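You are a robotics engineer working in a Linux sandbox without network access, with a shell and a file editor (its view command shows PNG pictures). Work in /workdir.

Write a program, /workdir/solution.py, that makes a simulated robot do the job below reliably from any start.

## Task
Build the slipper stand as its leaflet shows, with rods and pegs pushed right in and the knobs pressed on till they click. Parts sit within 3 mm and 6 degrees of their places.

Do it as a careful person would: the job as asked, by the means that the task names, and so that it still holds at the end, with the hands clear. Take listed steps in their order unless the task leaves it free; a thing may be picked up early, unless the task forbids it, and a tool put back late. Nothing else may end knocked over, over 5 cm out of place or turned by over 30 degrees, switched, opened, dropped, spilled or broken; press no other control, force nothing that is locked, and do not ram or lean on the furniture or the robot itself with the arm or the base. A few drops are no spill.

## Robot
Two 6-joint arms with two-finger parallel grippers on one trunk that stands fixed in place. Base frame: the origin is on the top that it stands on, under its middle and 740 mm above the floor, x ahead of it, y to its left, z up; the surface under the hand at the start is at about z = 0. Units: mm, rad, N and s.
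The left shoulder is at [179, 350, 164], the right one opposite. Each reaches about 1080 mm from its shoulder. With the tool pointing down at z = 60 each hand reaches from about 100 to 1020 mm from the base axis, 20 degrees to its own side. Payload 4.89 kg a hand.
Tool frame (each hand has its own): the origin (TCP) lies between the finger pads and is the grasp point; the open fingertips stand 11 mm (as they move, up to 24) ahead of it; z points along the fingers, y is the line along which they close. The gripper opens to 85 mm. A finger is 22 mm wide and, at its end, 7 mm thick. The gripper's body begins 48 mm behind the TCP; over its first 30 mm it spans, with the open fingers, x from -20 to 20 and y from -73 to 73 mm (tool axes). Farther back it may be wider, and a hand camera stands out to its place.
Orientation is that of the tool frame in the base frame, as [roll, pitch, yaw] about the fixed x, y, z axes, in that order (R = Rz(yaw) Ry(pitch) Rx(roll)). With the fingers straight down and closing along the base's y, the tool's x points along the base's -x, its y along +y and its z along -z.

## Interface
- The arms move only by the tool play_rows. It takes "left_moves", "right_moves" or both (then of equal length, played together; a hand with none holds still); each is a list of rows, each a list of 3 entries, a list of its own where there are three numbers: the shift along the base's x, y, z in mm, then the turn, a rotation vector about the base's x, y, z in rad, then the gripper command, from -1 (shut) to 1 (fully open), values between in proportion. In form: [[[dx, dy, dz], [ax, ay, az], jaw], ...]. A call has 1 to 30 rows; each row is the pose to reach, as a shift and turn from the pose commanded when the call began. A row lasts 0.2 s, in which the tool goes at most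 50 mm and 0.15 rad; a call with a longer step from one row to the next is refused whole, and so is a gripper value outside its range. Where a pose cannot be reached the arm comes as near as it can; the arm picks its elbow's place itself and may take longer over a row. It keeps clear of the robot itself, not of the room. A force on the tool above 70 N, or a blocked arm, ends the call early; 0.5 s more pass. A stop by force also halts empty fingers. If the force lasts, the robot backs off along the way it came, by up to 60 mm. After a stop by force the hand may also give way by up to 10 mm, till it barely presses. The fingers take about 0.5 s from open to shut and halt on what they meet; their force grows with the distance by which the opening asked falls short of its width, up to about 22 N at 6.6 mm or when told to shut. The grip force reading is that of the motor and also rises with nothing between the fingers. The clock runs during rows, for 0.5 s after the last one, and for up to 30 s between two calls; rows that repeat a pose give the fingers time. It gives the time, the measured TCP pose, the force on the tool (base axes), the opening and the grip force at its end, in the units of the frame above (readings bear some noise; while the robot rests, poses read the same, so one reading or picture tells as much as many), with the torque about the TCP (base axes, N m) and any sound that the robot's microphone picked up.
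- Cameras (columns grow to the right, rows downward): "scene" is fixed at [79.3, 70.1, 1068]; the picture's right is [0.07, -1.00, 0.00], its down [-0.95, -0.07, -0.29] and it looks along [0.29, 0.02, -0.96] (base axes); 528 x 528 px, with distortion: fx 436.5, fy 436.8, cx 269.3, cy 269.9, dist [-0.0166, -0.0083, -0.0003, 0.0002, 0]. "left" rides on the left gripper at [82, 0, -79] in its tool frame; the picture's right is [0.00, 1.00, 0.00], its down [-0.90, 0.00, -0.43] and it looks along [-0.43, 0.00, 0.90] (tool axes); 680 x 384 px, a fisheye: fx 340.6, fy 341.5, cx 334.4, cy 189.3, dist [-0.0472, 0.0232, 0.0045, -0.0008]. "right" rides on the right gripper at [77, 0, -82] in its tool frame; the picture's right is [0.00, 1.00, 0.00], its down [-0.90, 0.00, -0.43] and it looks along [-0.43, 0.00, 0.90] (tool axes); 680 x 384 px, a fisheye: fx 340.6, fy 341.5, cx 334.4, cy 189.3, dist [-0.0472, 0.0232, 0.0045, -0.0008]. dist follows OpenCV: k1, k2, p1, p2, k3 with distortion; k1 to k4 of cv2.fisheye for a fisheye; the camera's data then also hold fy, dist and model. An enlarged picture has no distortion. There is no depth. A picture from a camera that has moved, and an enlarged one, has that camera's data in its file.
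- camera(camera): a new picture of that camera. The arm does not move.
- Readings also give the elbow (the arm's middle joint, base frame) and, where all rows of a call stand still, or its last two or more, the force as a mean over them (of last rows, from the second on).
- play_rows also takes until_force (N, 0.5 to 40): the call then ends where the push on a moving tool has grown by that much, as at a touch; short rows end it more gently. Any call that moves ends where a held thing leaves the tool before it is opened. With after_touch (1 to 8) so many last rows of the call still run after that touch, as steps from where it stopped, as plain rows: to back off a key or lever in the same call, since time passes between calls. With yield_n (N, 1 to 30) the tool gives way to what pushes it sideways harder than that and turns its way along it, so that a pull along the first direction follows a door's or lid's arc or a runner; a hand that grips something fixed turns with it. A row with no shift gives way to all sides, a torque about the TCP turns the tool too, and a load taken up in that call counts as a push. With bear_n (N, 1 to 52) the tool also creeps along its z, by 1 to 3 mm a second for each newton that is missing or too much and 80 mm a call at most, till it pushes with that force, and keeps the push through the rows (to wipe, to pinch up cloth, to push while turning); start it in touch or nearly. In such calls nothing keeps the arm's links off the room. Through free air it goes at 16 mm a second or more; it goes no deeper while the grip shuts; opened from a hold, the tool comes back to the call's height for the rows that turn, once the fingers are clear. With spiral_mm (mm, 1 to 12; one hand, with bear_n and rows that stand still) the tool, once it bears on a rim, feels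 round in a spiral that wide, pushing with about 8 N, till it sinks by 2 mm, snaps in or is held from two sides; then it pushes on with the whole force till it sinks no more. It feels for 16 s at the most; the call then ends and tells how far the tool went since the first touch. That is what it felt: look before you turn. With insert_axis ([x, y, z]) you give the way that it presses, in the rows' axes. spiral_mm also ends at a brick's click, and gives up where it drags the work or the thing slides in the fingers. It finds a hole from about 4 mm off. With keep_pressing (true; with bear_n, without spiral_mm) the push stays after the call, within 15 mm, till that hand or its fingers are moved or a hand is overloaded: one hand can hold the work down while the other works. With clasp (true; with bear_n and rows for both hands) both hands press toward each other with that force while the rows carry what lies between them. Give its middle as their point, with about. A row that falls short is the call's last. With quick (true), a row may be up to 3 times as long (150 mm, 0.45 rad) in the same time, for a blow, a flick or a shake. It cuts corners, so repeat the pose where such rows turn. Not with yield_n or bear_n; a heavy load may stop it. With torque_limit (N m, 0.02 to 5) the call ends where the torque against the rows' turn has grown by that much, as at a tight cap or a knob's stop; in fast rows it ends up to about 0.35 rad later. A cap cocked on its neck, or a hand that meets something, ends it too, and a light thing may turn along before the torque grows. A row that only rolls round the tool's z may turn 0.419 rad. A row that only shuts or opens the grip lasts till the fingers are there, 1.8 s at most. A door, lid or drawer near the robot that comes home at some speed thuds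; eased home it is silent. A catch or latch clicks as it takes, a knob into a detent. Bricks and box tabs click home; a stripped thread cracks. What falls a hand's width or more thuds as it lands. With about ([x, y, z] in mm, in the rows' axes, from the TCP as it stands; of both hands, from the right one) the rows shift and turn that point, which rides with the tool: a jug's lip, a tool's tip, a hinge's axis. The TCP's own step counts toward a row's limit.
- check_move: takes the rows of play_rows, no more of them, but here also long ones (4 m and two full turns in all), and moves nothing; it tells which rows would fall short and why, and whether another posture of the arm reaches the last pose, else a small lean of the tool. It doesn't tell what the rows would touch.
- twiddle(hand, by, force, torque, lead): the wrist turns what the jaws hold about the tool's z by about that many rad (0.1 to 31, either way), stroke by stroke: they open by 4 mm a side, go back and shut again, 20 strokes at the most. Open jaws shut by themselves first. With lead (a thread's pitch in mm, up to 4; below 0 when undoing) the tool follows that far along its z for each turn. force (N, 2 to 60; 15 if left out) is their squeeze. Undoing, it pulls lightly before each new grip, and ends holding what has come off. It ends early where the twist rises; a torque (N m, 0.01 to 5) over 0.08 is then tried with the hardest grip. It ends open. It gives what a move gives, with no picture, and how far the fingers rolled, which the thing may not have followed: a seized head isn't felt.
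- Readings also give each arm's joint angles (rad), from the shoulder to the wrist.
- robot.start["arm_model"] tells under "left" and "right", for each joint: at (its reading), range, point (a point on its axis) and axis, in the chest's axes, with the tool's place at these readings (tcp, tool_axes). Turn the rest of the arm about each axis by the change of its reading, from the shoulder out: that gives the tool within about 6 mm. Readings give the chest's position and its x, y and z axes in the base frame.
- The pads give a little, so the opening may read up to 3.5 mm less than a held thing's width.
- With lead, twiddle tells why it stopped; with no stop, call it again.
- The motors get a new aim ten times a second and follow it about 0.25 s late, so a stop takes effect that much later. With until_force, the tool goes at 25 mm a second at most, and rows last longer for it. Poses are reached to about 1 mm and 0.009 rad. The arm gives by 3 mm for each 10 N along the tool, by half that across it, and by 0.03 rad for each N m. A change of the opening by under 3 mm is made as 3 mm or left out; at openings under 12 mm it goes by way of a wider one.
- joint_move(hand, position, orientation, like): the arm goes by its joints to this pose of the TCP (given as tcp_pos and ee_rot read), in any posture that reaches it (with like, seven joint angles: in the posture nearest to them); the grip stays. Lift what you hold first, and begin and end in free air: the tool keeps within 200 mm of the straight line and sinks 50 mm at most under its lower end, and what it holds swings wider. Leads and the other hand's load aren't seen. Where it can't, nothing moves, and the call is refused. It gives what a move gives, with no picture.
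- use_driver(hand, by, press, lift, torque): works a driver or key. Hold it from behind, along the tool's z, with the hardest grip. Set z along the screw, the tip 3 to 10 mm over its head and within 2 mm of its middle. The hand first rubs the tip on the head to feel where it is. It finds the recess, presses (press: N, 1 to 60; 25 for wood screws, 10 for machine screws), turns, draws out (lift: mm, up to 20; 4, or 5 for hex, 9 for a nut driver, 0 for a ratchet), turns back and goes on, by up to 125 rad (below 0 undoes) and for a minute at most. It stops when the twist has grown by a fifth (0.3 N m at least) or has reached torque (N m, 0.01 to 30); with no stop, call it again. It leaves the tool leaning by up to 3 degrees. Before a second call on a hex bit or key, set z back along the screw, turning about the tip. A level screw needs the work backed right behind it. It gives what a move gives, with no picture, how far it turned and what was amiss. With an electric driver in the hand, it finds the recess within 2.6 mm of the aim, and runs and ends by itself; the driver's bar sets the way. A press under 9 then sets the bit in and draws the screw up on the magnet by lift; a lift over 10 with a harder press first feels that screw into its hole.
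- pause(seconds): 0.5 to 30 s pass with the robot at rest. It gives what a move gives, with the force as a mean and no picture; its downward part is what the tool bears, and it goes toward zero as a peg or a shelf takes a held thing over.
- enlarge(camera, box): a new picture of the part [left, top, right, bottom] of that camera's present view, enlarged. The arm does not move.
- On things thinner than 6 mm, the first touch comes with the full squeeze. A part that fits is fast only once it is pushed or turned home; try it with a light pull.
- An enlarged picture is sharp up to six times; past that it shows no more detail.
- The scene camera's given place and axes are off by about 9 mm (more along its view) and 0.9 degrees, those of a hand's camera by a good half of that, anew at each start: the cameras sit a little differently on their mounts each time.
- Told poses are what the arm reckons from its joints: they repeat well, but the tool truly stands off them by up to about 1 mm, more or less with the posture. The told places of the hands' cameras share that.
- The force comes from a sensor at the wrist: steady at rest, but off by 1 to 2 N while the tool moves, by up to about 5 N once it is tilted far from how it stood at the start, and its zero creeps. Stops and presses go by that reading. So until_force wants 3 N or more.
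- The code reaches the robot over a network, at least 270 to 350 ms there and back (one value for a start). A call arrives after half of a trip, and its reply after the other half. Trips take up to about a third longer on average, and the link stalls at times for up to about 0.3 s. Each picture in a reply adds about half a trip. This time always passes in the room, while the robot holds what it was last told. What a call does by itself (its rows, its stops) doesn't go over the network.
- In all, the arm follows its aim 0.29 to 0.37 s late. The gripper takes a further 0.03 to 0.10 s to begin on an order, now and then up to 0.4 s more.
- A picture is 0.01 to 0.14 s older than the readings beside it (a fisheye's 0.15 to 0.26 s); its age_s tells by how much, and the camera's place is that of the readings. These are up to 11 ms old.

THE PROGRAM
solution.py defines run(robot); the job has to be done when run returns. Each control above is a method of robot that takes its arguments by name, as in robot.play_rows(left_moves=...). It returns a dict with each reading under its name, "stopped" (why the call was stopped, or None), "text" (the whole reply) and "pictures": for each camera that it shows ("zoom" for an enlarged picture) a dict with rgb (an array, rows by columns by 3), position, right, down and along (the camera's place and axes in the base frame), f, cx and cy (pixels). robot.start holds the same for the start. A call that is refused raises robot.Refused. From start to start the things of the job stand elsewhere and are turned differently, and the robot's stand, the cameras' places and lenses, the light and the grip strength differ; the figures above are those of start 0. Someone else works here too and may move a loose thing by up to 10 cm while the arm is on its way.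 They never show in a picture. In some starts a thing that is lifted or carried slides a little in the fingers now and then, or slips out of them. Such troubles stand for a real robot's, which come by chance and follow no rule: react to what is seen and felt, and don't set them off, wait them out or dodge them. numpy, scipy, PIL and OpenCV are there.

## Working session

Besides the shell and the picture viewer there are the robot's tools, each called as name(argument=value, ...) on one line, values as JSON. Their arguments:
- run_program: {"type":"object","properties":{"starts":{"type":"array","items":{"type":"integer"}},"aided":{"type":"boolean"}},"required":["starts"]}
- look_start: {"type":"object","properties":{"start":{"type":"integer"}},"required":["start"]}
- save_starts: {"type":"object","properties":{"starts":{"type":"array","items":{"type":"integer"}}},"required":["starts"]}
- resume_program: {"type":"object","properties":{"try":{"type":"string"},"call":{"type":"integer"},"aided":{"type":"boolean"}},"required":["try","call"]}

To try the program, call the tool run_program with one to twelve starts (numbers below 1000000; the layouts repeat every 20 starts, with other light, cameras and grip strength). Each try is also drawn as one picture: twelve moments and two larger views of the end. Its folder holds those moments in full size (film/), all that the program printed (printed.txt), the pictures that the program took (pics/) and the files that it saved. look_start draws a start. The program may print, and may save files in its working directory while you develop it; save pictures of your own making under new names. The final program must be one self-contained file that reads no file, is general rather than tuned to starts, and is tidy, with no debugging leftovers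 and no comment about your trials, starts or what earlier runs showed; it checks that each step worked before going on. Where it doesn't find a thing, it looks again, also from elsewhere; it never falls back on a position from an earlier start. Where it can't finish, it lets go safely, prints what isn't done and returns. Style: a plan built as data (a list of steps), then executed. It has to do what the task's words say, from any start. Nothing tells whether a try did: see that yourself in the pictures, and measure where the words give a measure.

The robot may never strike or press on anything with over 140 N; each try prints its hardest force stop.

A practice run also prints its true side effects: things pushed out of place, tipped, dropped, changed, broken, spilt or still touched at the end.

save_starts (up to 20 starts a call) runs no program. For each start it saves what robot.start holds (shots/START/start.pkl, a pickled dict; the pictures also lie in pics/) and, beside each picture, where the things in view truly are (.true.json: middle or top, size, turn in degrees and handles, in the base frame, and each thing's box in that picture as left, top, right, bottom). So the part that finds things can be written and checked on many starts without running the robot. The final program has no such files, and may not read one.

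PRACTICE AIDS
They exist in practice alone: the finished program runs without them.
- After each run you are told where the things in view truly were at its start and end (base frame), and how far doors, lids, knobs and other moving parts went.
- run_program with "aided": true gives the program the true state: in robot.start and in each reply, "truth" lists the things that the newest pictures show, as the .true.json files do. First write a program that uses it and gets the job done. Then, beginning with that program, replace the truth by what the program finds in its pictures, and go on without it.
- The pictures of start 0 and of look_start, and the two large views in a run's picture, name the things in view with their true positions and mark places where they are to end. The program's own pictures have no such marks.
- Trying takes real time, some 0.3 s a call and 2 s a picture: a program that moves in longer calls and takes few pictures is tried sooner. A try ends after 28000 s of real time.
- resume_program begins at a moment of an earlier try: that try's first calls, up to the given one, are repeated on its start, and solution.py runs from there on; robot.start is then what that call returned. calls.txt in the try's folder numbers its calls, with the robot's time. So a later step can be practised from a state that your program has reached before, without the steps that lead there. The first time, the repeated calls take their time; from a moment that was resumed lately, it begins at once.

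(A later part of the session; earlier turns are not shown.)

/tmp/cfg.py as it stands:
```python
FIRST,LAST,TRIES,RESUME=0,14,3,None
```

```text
                                                                                                                                                                                                                                                                                                                                                                                                                                                                                                                                                                                                                                                                                                                                                                                                                                                                                                                                                                                                                                                                                                                                                                                                                                                                                                                                                                                                                                                                                                                                                                                                                                                                                                                                                                                                                                                                                                                                                                                                                                                                                                                                                                                                                                                                                                                                              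                                                                                                                                                                                                                                                  
[]

start 203: the program ran to its end; ended at 962 s after 572 calls; force stops 0; side effects: none; picture: runs/055_start203/film.png
truly, at the start (base frame, mm): slipper stand base middle [260.0, 59.0, 12.0], turned -166.0 degrees; heel plate middle [379.0, 336.0, 20.0], turned -88.0 degrees; cross rail middle [374.0, -235.0, 20.0], turned -88.0 degrees; slipper sign middle [443.0, -173.0, 22.0], turned -88.0 degrees; side board middle [369.0, 508.0, 86.0], turned -88.0 degrees; brass rod middle [264.0, -240.0, 22.0], turned 2.0 degrees; locking peg middle [255.0, 312.0, 22.0], turned -178.0 degrees; side board middle [371.0, 448.0, 86.0], turned -88.0 degrees; brass rod middle [309.0, -239.0, 22.0], turned 2.0 degrees; locking peg middle [447.0, -313.0, 22.0], turned -170.0 degrees; rod knob middle [251.0, 475.0, 22.0], turned 2.0 degrees; rod knob middle [253.0, 405.0, 22.0], turned 2.0 degrees; slipper stand leaflet middle [569.0, 86.0, 133.0], turned -88.0 degrees; rod tray middle [356.0, -235.0, 10.0], turned -88.0 degrees; board tray middle [337.0, 395.0, 11.0], turned -88.0 degrees
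truly, at the end (base frame, mm): slipper stand base middle [362.0, 84.0, 12.0], turned -87.0 degrees; heel plate middle [362.0, 84.0, 33.0], turned -87.0 degrees; cross rail middle [362.0, 85.0, 141.0], turned -87.0 degrees; slipper sign middle [362.0, 85.0, 155.0], turned -87.0 degrees; side board middle [359.0, 166.0, 88.0], turned -87.0 degrees; brass rod middle [309.0, 79.0, 115.0], turned 3.0 degrees; locking peg middle [358.0, 175.0, 152.0], turned 3.0 degrees; side board middle [367.0, 4.0, 88.0], turned -87.0 degrees; brass rod middle [417.0, 85.0, 115.0], turned 3.0 degrees; locking peg middle [367.0, -5.0, 152.0], turned -177.0 degrees; rod knob middle [304.0, 182.0, 115.0], turned -177.0 degrees; rod knob middle [412.0, 188.0, 115.0], turned -177.0 degrees; board tray middle [337.0, 395.0, 11.0], turned -88.0 degrees; rod tray middle [356.0, -235.0, 10.0], turned -88.0 degrees; slipper stand leaflet middle [569.0, 86.0, 133.0], turned -88.0 degrees
                                                                                                                                                                                                                                                                                                                                                                                                                                                                                                                                                                                                                                                                                                                                                                                                                                                                                                                                                                                                                                                                                                                                                                                                                                                                                                                                                                                                                                                                               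                                                                                                                                                                                                                                                                                                                                                                                                                                                                                                                                                                                                                                                                                                                                                                                                                                                                                                                                                                                                                                                                                                                 
[]

start 204: the program ran to its end; ended at 1163 s after 659 calls; force stops 0; side effects: none; picture: runs/055_start204/film.png
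truly, at the start (base frame, mm): slipper stand base middle [307.0, -22.0, 12.0], turned -56.0 degrees; heel plate middle [433.0, 231.0, 20.0], turned -91.0 degrees; cross rail middle [399.0, -338.0, 20.0], turned -91.0 degrees; slipper sign middle [470.0, -280.0, 22.0], turned -91.0 degrees; side board middle [432.0, 403.0, 86.0], turned -91.0 degrees; brass rod middle [289.0, -338.0, 22.0], turned -1.0 degrees; locking peg middle [308.0, 214.0, 22.0], turned 179.0 degrees; side board middle [430.0, 343.0, 86.0], turned -91.0 degrees; brass rod middle [334.0, -339.0, 22.0], turned -1.0 degrees; locking peg middle [468.0, -420.0, 22.0], turned -173.0 degrees; rod knob middle [312.0, 376.0, 22.0], turned -1.0 degrees; rod knob middle [311.0, 306.0, 22.0], turned -1.0 degrees; slipper stand leaflet middle [610.0, -28.0, 133.0], turned -91.0 degrees; rod tray middle [381.0, -338.0, 10.0], turned -91.0 degrees; board tray middle [394.0, 292.0, 11.0], turned -91.0 degrees
truly, at the end (base frame, mm): slipper stand base middle [396.0, -21.0, 12.0], turned -92.0 degrees; heel plate middle [397.0, -22.0, 33.0], turned -91.0 degrees; cross rail middle [398.0, -20.0, 141.0], turned -92.0 degrees; slipper sign middle [397.0, -20.0, 155.0], turned -92.0 degrees; side board middle [399.0, 60.0, 88.0], turned -92.0 degrees; brass rod middle [451.0, -25.0, 115.0], turned -2.0 degrees; locking peg middle [400.0, 71.0, 152.0], turned -178.0 degrees; side board middle [395.0, -102.0, 88.0], turned -92.0 degrees; brass rod middle [343.0, -22.0, 115.0], turned -2.0 degrees; locking peg middle [394.0, -111.0, 152.0], turned 1.0 degrees; rod knob middle [346.0, 81.0, 115.0], turned -2.0 degrees; rod knob middle [454.0, 78.0, 115.0], turned -2.0 degrees; board tray middle [394.0, 292.0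, 11.0], turned -91.0 degrees; rod tray middle [376.0, -338.0, 10.0], turned -91.0 degrees; slipper stand leaflet middle [610.0, -28.0, 133.0], turned -91.0 degrees
                                                                                                                                                                                                                                                                                                                                                                                                                                                                                                                                                                                                                                                                                                                                                                                                                                                                                                                                                                                                                                                                                                                                                                                                                                                                                                                                                                                                                                                                                                                                                                                                                                                                                                                                                                                                                                                                                                                                                                                                                                                                                                                                                                                                                                                                                                                           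                                                                                                                                                                                         
['13:sign does not go in', '13:sign does not go in', '13:sign is not in hand']

start 205: the program ran to its end; ended at 983 s after 578 calls; force stops 0; side effects: none; picture: runs/055_start205/film.png
truly, at the start (base frame, mm): slipper stand base middle [220.0, 78.0, 12.0], turned -74.0 degrees; heel plate middle [381.0, 323.0, 20.0], turned -93.0 degrees; cross rail middle [341.0, -333.0, 19.0], turned -92.0 degrees; slipper sign middle [398.0, -189.0, 22.0], turned -93.0 degrees; side board middle [387.0, 495.0, 86.0], turned -93.0 degrees; brass rod middle [214.0, -241.0, 22.0], turned -3.0 degrees; locking peg middle [255.0, 310.0, 22.0], turned 177.0 degrees; side board middle [383.0, 435.0, 86.0], turned -93.0 degrees; brass rod middle [259.0, -243.0, 22.0], turned -3.0 degrees; locking peg middle [390.0, -329.0, 22.0], turned -175.0 degrees; rod knob middle [266.0, 473.0, 22.0], turned -3.0 degrees; rod knob middle [262.0, 403.0, 22.0], turned -3.0 degrees; slipper stand leaflet middle [547.0, 57.0, 133.0], turned -93.0 degrees; board tray middle [345.0, 385.0, 11.0], turned -94.0 degrees; rod tray middle [307.0, -244.0, 10.0], turned -93.0 degrees
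truly, at the end (base frame, mm): slipper stand base middle [339.0, 69.0, 12.0], turned -94.0 degrees; heel plate middle [338.0, 70.0, 33.0], turned -94.0 degrees; cross rail middle [338.0, 69.0, 141.0], turned -94.0 degrees; slipper sign middle [339.0, 68.0, 155.0], turned -94.0 degrees; side board middle [344.0, 150.0, 88.0], turned -94.0 degrees; brass rod middle [392.0, 63.0, 115.0], turned 176.0 degrees; locking peg middle [344.0, 159.0, 152.0], turned -5.0 degrees; side board middle [332.0, -11.0, 88.0], turned -94.0 degrees; brass rod middle [284.0, 71.0, 115.0], turned 176.0 degrees; locking peg middle [331.0, -21.0, 152.0], turned 176.0 degrees; rod knob middle [291.0, 173.0, 115.0], turned 176.0 degrees; rod knob middle [400.0, 165.0, 115.0], turned 176.0 degrees; board tray middle [345.0, 385.0, 11.0], turned -94.0 degrees; rod tray middle [307.0, -244.0, 10.0], turned -93.0 degrees; slipper stand leaflet middle [547.0, 57.0, 133.0], turned -93.0 degrees
                                                                                                                                                                                                                                                                                                                                                                                                                                                                                                                                                                                                                                                                                                                                                                                                                                                                                                                                                                                                                                                                                                                                                                                                                                                                                                                                                                                                                                                                          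                                                                                                                                                                                                                                                                                                                                                                                                                                                                                                                                                                                                                                                                                                                                                                                                                                                                                                                                                                                                                                                                                                                      
[]

start 206: the program ran to its end; ended at 1124 s after 650 calls; force stops 0; side effects: none; picture: runs/055_start206/film.png
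truly, at the start (base frame, mm): slipper stand base middle [220.0, 102.0, 12.0], turned 12.0 degrees; heel plate middle [402.0, 344.0, 20.0], turned -92.0 degrees; cross rail middle [355.0, -225.0, 20.0], turned -92.0 degrees; slipper sign middle [427.0, -168.0, 22.0], turned -92.0 degrees; side board middle [404.0, 516.0, 86.0], turned -93.0 degrees; brass rod middle [244.0, -222.0, 22.0], turned -2.0 degrees; locking peg middle [276.0, 329.0, 22.0], turned 178.0 degrees; side board middle [401.0, 456.0, 86.0], turned -92.0 degrees; brass rod middle [289.0, -224.0, 22.0], turned -2.0 degrees; locking peg middle [421.0, -307.0, 22.0], turned -174.0 degrees; rod knob middle [284.0, 492.0, 22.0], turned -2.0 degrees; rod knob middle [281.0, 422.0, 22.0], turned -2.0 degrees; slipper stand leaflet middle [572.0, 81.0, 133.0], turned -92.0 degrees; rod tray middle [337.0, -224.0, 10.0], turned -92.0 degrees; board tray middle [364.0, 406.0, 11.0], turned -93.0 degrees
truly, at the end (base frame, mm): slipper stand base middle [370.0, 99.0, 12.0], turned -94.0 degrees; heel plate middle [370.0, 100.0, 33.0], turned -94.0 degrees; cross rail middle [372.0, 100.0, 141.0], turned -94.0 degrees; slipper sign middle [372.0, 99.0, 155.0], turned -94.0 degrees; side board middle [376.0, 180.0, 88.0], turned -94.0 degrees; brass rod middle [424.0, 94.0, 115.0], turned -4.0 degrees; locking peg middle [378.0, 190.0, 152.0], turned -4.0 degrees; side board middle [365.0, 19.0, 88.0], turned -94.0 degrees; brass rod middle [317.0, 100.0, 115.0], turned -4.0 degrees; locking peg middle [366.0, 10.0, 152.0], turned 177.0 degrees; rod knob middle [323.0, 203.0, 115.0], turned 176.0 degrees; rod knob middle [431.0, 196.0, 115.0], turned 176.0 degrees; board tray middle [364.0, 406.0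, 11.0], turned -93.0 degrees; rod tray middle [337.0, -224.0, 10.0], turned -92.0 degrees
                                                                                                                                                                                                                                                                                                                                                                                                                                                                                                                                                                                                                                                                                                                                                                                                                                                                                                                                                                                                                                                                                                                                                                                                                                                                                                                                                                                                                                                                                                                                                                                                                                                                                                                                                                                                                                                                                                                                                                                                                                                                                                                                                                                                                                                                                                                                                                                                     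                                             
['1:fingers do not get round heel plate', '13:right hand was stopped: stopped in row 4 (right hand): held ', '13:fingers do not get round sign']

start 207: the program ran to its end; ended at 919 s after 569 calls; force stops 0; side effects: none; picture: runs/055_start207/film.png
truly, at the start (base frame, mm): slipper stand base middle [276.0, 97.0, 12.0], turned 156.0 degrees; heel plate middle [378.0, 348.0, 20.0], turned -89.0 degrees; cross rail middle [366.0, -223.0, 20.0], turned -89.0 degrees; slipper sign middle [435.0, -162.0, 22.0], turned -89.0 degrees; side board middle [370.0, 519.0, 86.0], turned -89.0 degrees; brass rod middle [256.0, -227.0, 22.0], turned 1.0 degrees; locking peg middle [253.0, 325.0, 22.0], turned -178.0 degrees; side board middle [371.0, 459.0, 86.0], turned -89.0 degrees; brass rod middle [301.0, -226.0, 22.0], turned 1.0 degrees; locking peg middle [438.0, -301.0, 22.0], turned -171.0 degrees; rod knob middle [251.0, 488.0, 22.0], turned 1.0 degrees; rod knob middle [253.0, 418.0, 22.0], turned 1.0 degrees; slipper stand leaflet middle [564.0, 96.0, 133.0], turned -89.0 degrees; rod tray middle [348.0, -223.0, 10.0], turned -89.0 degrees; board tray middle [337.0, 407.0, 11.0], turned -89.0 degrees
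truly, at the end (base frame, mm): slipper stand base middle [352.0, 98.0, 12.0], turned -86.0 degrees; heel plate middle [352.0, 98.0, 33.0], turned -86.0 degrees; cross rail middle [352.0, 97.0, 141.0], turned -86.0 degrees; slipper sign middle [353.0, 96.0, 155.0], turned -86.0 degrees; side board middle [346.0, 178.0, 88.0], turned -86.0 degrees; brass rod middle [299.0, 91.0, 115.0], turned 5.0 degrees; locking peg middle [345.0, 186.0, 152.0], turned 4.0 degrees; side board middle [359.0, 17.0, 88.0], turned -86.0 degrees; brass rod middle [406.0, 99.0, 115.0], turned 5.0 degrees; locking peg middle [359.0, 7.0, 152.0], turned -175.0 degrees; rod knob middle [291.0, 193.0, 115.0], turned -175.0 degrees; rod knob middle [398.0, 201.0, 115.0], turned -175.0 degrees; board tray middle [336.0, 407.0, 11.0], turned -89.0 degrees; rod tray middle [348.0, -223.0, 10.0], turned -89.0 degrees; slipper stand leaflet middle [564.0, 96.0, 133.0], turned -89.0 degrees
                                                                                                                                                                                                                                                                                                                                                                                                                                                                                                                                                                                                                                                                                                                                                                                                                                                                                                                                                                                                                                                                                                                                                                                                                                                                                                                                                                                                                                                                               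                                                                                                                                                                                                                                                                                                                                                                                                                                                                                                                                                                                                                                                                                                                                                                                                                                                                                                                                                                                                                                                                                                                 
[]

start 208: the program ran to its end; ended at 988 s after 560 calls; force stops 0; side effects: none; picture: runs/055_start208/film.png
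truly, at the start (base frame, mm): slipper stand base middle [263.0, 92.0, 12.0], turned 21.0 degrees; heel plate middle [453.0, 352.0, 20.0], turned -95.0 degrees; cross rail middle [378.0, -214.0, 20.0], turned -95.0 degrees; slipper sign middle [453.0, -161.0, 22.0], turned -95.0 degrees; side board middle [464.0, 523.0, 86.0], turned -95.0 degrees; brass rod middle [268.0, -206.0, 22.0], turned -5.0 degrees; locking peg middle [327.0, 343.0, 22.0], turned 175.0 degrees; side board middle [459.0, 463.0, 86.0], turned -95.0 degrees; brass rod middle [313.0, -210.0, 22.0], turned -5.0 degrees; locking peg middle [440.0, -300.0, 22.0], turned -177.0 degrees; rod knob middle [343.0, 505.0, 22.0], turned -5.0 degrees; rod knob middle [336.0, 435.0, 22.0], turned -5.0 degrees; slipper stand leaflet middle [611.0, 81.0, 133.0], turned -95.0 degrees; rod tray middle [360.0, -212.0, 10.0], turned -95.0 degrees; board tray middle [419.0, 415.0, 11.0], turned -95.0 degrees
truly, at the end (base frame, mm): slipper stand base middle [404.0, 98.0, 12.0], turned -97.0 degrees; heel plate middle [404.0, 98.0, 33.0], turned -96.0 degrees; cross rail middle [405.0, 97.0, 141.0], turned -97.0 degrees; slipper sign middle [406.0, 96.0, 155.0], turned -97.0 degrees; side board middle [414.0, 179.0, 88.0], turned -97.0 degrees; brass rod middle [458.0, 89.0, 115.0], turned -7.0 degrees; locking peg middle [416.0, 187.0, 152.0], turned 173.0 degrees; side board middle [396.0, 17.0, 88.0], turned -96.0 degrees; brass rod middle [351.0, 101.0, 115.0], turned -7.0 degrees; locking peg middle [394.0, 8.0, 152.0], turned 174.0 degrees; rod knob middle [363.0, 203.0, 115.0], turned -7.0 degrees; rod knob middle [471.0, 191.0, 115.0], turned -7.0 degrees; board tray middle [419.0, 415.0, 11.0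], turned -95.0 degrees; rod tray middle [360.0, -212.0, 10.0], turned -95.0 degrees
                                                                                                                                                                                                                                                                                                                                                                                                                                                                                                                                                                                                                                                                                                                                                                                                                                                                                                                                                                                                                                                                                                                                                                                                                                                                                                                                                                                                                                                                                                                                                                                                                                                                                                                                                                                                                                                                                                                                                                                                                                                                                                                                                                                                                                                                                                                                                                                                           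                                                                                                                                                                                     
[]

start 209: the program ran to its end; ended at 1024 s after 611 calls; force stops 0; side effects: none; picture: runs/055_start209/film.png
truly, at the start (base frame, mm): slipper stand base middle [225.0, 122.0, 12.0], turned -42.0 degrees; heel plate middle [342.0, 364.0, 20.0], turned -91.0 degrees; cross rail middle [314.0, -206.0, 20.0], turned -91.0 degrees; slipper sign middle [384.0, -147.0, 22.0], turned -91.0 degrees; side board middle [339.0, 536.0, 86.0], turned -91.0 degrees; brass rod middle [203.0, -207.0, 22.0], turned -1.0 degrees; locking peg middle [217.0, 345.0, 22.0], turned 180.0 degrees; side board middle [339.0, 476.0, 86.0], turned -91.0 degrees; brass rod middle [248.0, -208.0, 22.0], turned -1.0 degrees; locking peg middle [383.0, -287.0, 22.0], turned -172.0 degrees; rod knob middle [220.0, 508.0, 22.0], turned 0.0 degrees; rod knob middle [219.0, 438.0, 22.0], turned 0.0 degrees; slipper stand leaflet middle [521.0, 107.0, 133.0], turned -91.0 degrees; rod tray middle [296.0, -206.0, 10.0], turned -91.0 degrees; board tray middle [303.0, 424.0, 11.0], turned -91.0 degrees
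truly, at the end (base frame, mm): slipper stand base middle [316.0, 113.0, 12.0], turned -91.0 degrees; heel plate middle [316.0, 114.0, 33.0], turned -91.0 degrees; cross rail middle [315.0, 112.0, 141.0], turned -91.0 degrees; slipper sign middle [315.0, 112.0, 155.0], turned -91.0 degrees; side board middle [318.0, 194.0, 88.0], turned -91.0 degrees; brass rod middle [370.0, 109.0, 115.0], turned 179.0 degrees; locking peg middle [319.0, 203.0, 152.0], turned -2.0 degrees; side board middle [314.0, 32.0, 88.0], turned -91.0 degrees; brass rod middle [262.0, 112.0, 115.0], turned 178.0 degrees; locking peg middle [314.0, 22.0, 152.0], turned -2.0 degrees; rod knob middle [265.0, 214.0, 115.0], turned 178.0 degrees; rod knob middle [372.0, 212.0, 115.0], turned 179.0 degrees; board tray middle [303.0, 425.0, 11.0], turned -91.0 degrees; rod tray middle [295.0, -206.0, 10.0], turned -91.0 degrees; slipper stand leaflet middle [521.0, 107.0, 133.0], turned -91.0 degrees
                                                                                                                                                                                                                                                                                                                                                                                                                                                                                                                                                                                                                                                                                                                                                                                                                                                                                                                                                                                                                                                                                                                                                                                                                                                                                                                                                                                                                                                                      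                                                                                                                                                                                                                                                                                                                                                                                                                                                                                                                                                                                                                                                                                                                                                                                                                                                                                                                                                                                                                                                                                        
['1:heel plate is not where it was']

start 214: the program ran to its end; ended at 1032 s after 631 calls; force stops 0; side effects: none; picture: runs/055_start214/film.png
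truly, at the start (base frame, mm): slipper stand base middle [186.0, -14.0, 12.0], turned -102.0 degrees; heel plate middle [313.0, 254.0, 20.0], turned -90.0 degrees; cross rail middle [319.0, -295.0, 19.0], turned 90.0 degrees; slipper sign middle [361.0, -256.0, 22.0], turned -90.0 degrees; side board middle [307.0, 427.0, 86.0], turned -90.0 degrees; brass rod middle [180.0, -318.0, 22.0], turned 0.0 degrees; locking peg middle [188.0, 234.0, 22.0], turned -179.0 degrees; side board middle [307.0, 366.0, 86.0], turned -90.0 degrees; brass rod middle [225.0, -318.0, 22.0], turned 0.0 degrees; locking peg middle [361.0, -396.0, 22.0], turned -172.0 degrees; rod knob middle [188.0, 397.0, 22.0], turned 0.0 degrees; rod knob middle [188.0, 327.0, 22.0], turned 0.0 degrees; slipper stand leaflet middle [495.0, 0.0, 133.0], turned -90.0 degrees; rod tray middle [273.0, -316.0, 10.0], turned -90.0 degrees; blue plug middle [471.0, -697.0, 8.0], turned -90.0 degrees
truly, at the end (base frame, mm): slipper stand base middle [279.0, 4.0, 12.0], turned -82.0 degrees; heel plate middle [279.0, 4.0, 33.0], turned -82.0 degrees; cross rail middle [279.0, 4.0, 141.0], turned 98.0 degrees; slipper sign middle [279.0, 5.0, 155.0], turned -81.0 degrees; side board middle [268.0, 85.0, 88.0], turned -82.0 degrees; brass rod middle [333.0, 9.0, 115.0], turned 7.0 degrees; locking peg middle [267.0, 94.0, 152.0], turned 7.0 degrees; side board middle [290.0, -76.0, 88.0], turned -82.0 degrees; brass rod middle [226.0, -6.0, 115.0], turned -172.0 degrees; locking peg middle [292.0, -85.0, 152.0], turned -171.0 degrees; rod knob middle [212.0, 96.0, 115.0], turned -172.0 degrees; rod knob middle [319.0, 111.0, 115.0], turned -173.0 degrees; board tray middle [272.0, 315.0, 11.0], turned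 -90.0 degrees; rod tray middle [273.0, -316.0, 10.0], turned -90.0 degrees; slipper stand leaflet middle [495.0, 0.0, 133.0], turned -90.0 degrees
                                                                                                                                                                                                                                                                                                                                                                                                                                                                                                                                                                                                                                                                                                                                                                                                                                                                                                                                                                                                                                                                                                                                                                                                                                                                                                                                                                                                                                                                                                                                                                                                                                                                                                                                                                                                                                                                                                                                                                                                                                                                                                                                                                                                                                                                                                                                            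                                                                                                                                                                                                                                                    
[]

start 217: the program ran to its end; ended at 924 s after 562 calls; force stops 0; side effects: none; picture: runs/055_start217/film.png
truly, at the start (base frame, mm): slipper stand base middle [272.0, -2.0, 12.0], turned 12.0 degrees; heel plate middle [409.0, 257.0, 20.0], turned -86.0 degrees; cross rail middle [427.0, -313.0, 20.0], turned -86.0 degrees; slipper sign middle [493.0, -248.0, 22.0], turned -86.0 degrees; side board middle [391.0, 428.0, 86.0], turned -86.0 degrees; brass rod middle [317.0, -323.0, 22.0], turned 4.0 degrees; locking peg middle [285.0, 228.0, 22.0], turned -175.0 degrees; side board middle [396.0, 369.0, 86.0], turned -86.0 degrees; brass rod middle [362.0, -320.0, 22.0], turned 4.0 degrees; locking peg middle [503.0, -388.0, 22.0], turned -168.0 degrees; rod knob middle [275.0, 391.0, 22.0], turned 4.0 degrees; rod knob middle [280.0, 321.0, 22.0], turned 4.0 degrees; slipper stand leaflet middle [608.0, 16.0, 133.0], turned -86.0 degrees; rod tray middle [409.0, -314.0, 10.0], turned -86.0 degrees; board tray middle [364.0, 314.0, 11.0], turned -86.0 degrees; blue plug middle [571.0, -747.0, 8.0], turned -90.0 degrees
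truly, at the end (base frame, mm): slipper stand base middle [395.0, 5.0, 12.0], turned -86.0 degrees; heel plate middle [395.0, 5.0, 33.0], turned -86.0 degrees; cross rail middle [395.0, 5.0, 141.0], turned -87.0 degrees; slipper sign middle [396.0, 4.0, 155.0], turned -87.0 degrees; side board middle [390.0, 86.0, 88.0], turned -86.0 degrees; brass rod middle [342.0, -1.0, 115.0], turned 4.0 degrees; locking peg middle [389.0, 94.0, 152.0], turned -177.0 degrees; side board middle [400.0, -76.0, 88.0], turned -86.0 degrees; brass rod middle [449.0, 6.0, 115.0], turned 4.0 degrees; locking peg middle [401.0, -85.0, 152.0], turned -176.0 degrees; rod knob middle [335.0, 102.0, 115.0], turned -176.0 degrees; rod knob middle [442.0, 109.0, 115.0], turned -176.0 degrees; board tray middle [364.0, 315.0, 11.0], turned -86.0 degrees; rod tray middle [409.0, -314.0, 10.0], turned -86.0 degrees
                                                                                                                                                                                                                                                                                                                                                                                                                                                                                                                                                                                                                                                                                                                                                                                                                                                                                                                                                                                                                                                                                                                                                                                                                                                                                                                                                                                                                                                                                                                                                         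                                                                                                                                                                                                                                                                                                                                                                                                                                                                                                                                                                                                                                                                                                                                                                                                                                                                                                                                                                                                                                       
[]
```

```bash
cd /workdir && ls && cat final.sh mk.sh s.sh g.sh && wc -l src/*.py
```

```text
__pycache__
build.sh
cal0.pkl
dbg.py
dev.py
ed.py
ends.py
final.sh
final_042.py
g.sh
lib0.py
mk.sh
mont.py
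pics
refit.py
runs
s.sh
shots
solution.py
src
src_v1
src_v2
src_v3
src_v4
src_v5
src_v6
src_v7
start0
t1.py
t10.py
t11.py
t12.py
t13.py
t14.py
t15.py
t2.py
t3.py
t4.py
t5.py
t6.py
t7.py
t8.py
t9.py
v.py
x1.py
x10.py
x11.py
x12.py
x2.py
x3.py
x4.py
x5.py
x6.py
x7.py
x8.py
x9.py
x_survey.py
#!/bin/bash
cd /workdir; cat src/[a-z]_*.py | grep -vE '^\s*log\(' > solution.py; python -m py_compile solution.py; python -m pyflakes solution.py 2>/dev/null; grep -nE '\blog\(|pp\(' solution.py | grep -v 'np\.log'; wc -l solution.py
#!/bin/bash
# mk.sh first last tries [resume-run-folder]
cd /workdir
R=None; [ -n "$4" ] && R="'/workdir/runs/$4/state_$(($1-1)).pkl'"
echo "FIRST,LAST,TRIES,RESUME=$1,$2,$3,$R" > /tmp/cfg.py
./build.sh src/[f-z]_*.py dbg.py /tmp/cfg.py ${X:-x2.py}
#!/bin/bash
# s.sh run step [from] [count] : compact log of a step
awk "/=== step $2 /{f=1} /STATE $2 /{f=0} f" /workdir/runs/$1/printed.txt | sed -E 's/M \[[^]]*\]//; s/\{.until_force.: ([0-9]+)\}/uf\1/; s/stopped in row ([0-9]+) \([a-z]+ hand\)/row\1/; s/  +/ /g' | grep -vE "${X:-^$}" | cut -c1-${W:-150} | tail -n +${3:-1} | head -${4:-40}
#!/bin/bash
# g.sh run [extra pattern]
grep -E "TROUBLE|===|bear_n|TOUCH|heard|STATE|Error|^[a-z]${2:+|$2}" /workdir/runs/$1*/printed.txt | grep -vE '^(found|width|cal|label|pivot|slid)' | cut -c1-${W:-200}
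   64 src/a_geom.py
   82 src/b_shape.py
  154 src/c_fit.py
  163 src/d_parts.py
  224 src/e_hand.py
  926 src/f_job.py
   10 src/g_run.py
 1623 total
```

```bash
cd /workdir && ls -d */055* 055* 2>/dev/null | head -20; X='fit|found' W=170 ./s.sh 055_start204 13 | head -100
```

```text
runs/055_start200
runs/055_start201
runs/055_start202
runs/055_start203
runs/055_start204
runs/055_start205
runs/055_start206
runs/055_start207
runs/055_start208
runs/055_start209
runs/055_start214
runs/055_start217
=== step 13 sign
 #518 r n9 [450.7, -329.9, 423.0] F [0.0, 0.2, -1.2] w 85.2 
 #520 r n4 [466.0, -280.9, 269.5] F [0.4, 0.0, -0.5] w 85.2 
 #522 r n6 [528.1, -253.1, 260.6] F [-0.3, 0.0, -0.7] w 85.2 
grip (0.0 0.0 40.8|y-0.0 p0.0 r180.0) 434
 #525 r n13 [470.4, -279.8, 94.8] F [0.5, 0.4, -0.4] w 24.0 
 #527 r n1 [469.9, -280.6, 79.8] F [0.5, -0.1, -0.3] w 24.0 
 #528 r n6 uf5 [470.4, -280.8, 49.8] F [0.4, 0.2, -1.0] w 24.0 
 #530 r n3 [470.4, -280.8, 49.9] F [0.3, 0.6, -0.4] w 4.0 
width 4.0 force [ 0.3 0.6 -0.4]
 #531 r n4 [469.9, -280.8, 89.4] F [0.5, 0.0, -0.8] w 4.0 
width 4.0 force [ 0. 0.1 -0.9] [ 0. -0.02 -0.03] load (-0.3 -0.0 41.2|y-0.0 p0.0 r180.0)
 #533 r n11 [396.2, -21.9, 220.0] F [0.7, 0.4, -0.8] w 4.0 
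load (0.3 0.1 41.1|y-0.0 p-0.3 r-179.9) 0.91
 #536 r n2 [395.9, -21.9, 198.1] F [0.7, 0.1, -0.3] w 4.0 
load (0.4 0.1 40.5|y0.0 p-0.6 r-179.9) 0.96
 #538 r n1 uf5 [395.8, -21.8, 194.0] F [0.5, 0.2, -0.7] w 4.0 
 #539 r n1 uf5 [395.4, -22.7, 191.1] F [0.7, 0.6, 0.4] w 4.0 
lined (0.6 0.1 150.6|y0.0 p0.3 r0.2) [ 0.63 0.09 150.63]
 #540 r n3 uf5 [396.0, -22.1, 183.0] F [0.6, 0.4, 0.2] w 4.0 row3: TOUCH
part (0.0 0.7 142.5|y0.0 p0.3 r0.2) 3.5
 #541 r n5 {'bear_n': 10, 'spiral_mm': 3, 'insert_axis': [0.0, 0.0, -1.0]} [395.5, -20.4, 182.7] F [-1.3, -0.7, 7.2] w 4.0 the right tool went since the first touch: [-0.
spiral (-1.7 0.1 142.2|y1.5 p0.3 r0.2) 3.2
 #542 r n3 uf15 [395.8, -20.3, 197.0] F [0.3, 0.1, -1.4] w 4.0 
settle False [ 0.3 0.1 -3.47]
load (0.4 0.0 39.9|y-0.0 p-0.7 r-179.9) 0.98
 #545 r n2 [394.7, -22.1, 196.7] F [0.2, 0.0, -1.1] w 4.0 
load (0.4 -0.0 39.9|y0.1 p-0.8 r-180.0) 0.94
 #547 r n1 uf5 [396.0, -22.5, 193.7] F [0.5, 0.2, -0.9] w 4.0 
 #548 r n1 uf5 [395.3, -23.5, 191.3] F [0.6, 0.4, 1.1] w 4.0 
lined (2.1 0.3 151.4|y-0.2 p-0.0 r-0.0) [ 2.11 0.34 151.42]
 #549 r n3 uf5 [395.3, -23.7, 190.6] F [0.2, -0.1, -1.0] w 4.0 row2: TOUCH
part (2.2 0.3 150.7|y-0.2 p0.2 r-0.1) 11.7
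 #550 r n5 {'bear_n': 10, 'spiral_mm': 3, 'insert_axis': [0.0, 0.0, -1.0]} [397.8, -20.6, 186.6] F [1.7, 1.4, 6.5] w 4.0 the right tool went since the first touch: [2.3, 
spiral (0.5 2.9 146.8|y-0.6 p-2.0 r0.3) 7.8
 #551 r n3 uf15 [396.9, -21.6, 196.9] F [0.7, -0.2, -1.4] w 4.0 
settle False [-0.9 -1. -2.92]
load (0.8 0.1 39.5|y0.1 p-0.8 r-180.0) 0.91
 #554 r n2 [397.0, -20.4, 196.8] F [0.4, 0.2, -1.2] w 4.0 
load (1.0 0.0 39.1|y0.1 p-0.8 r180.0) 0.91
```

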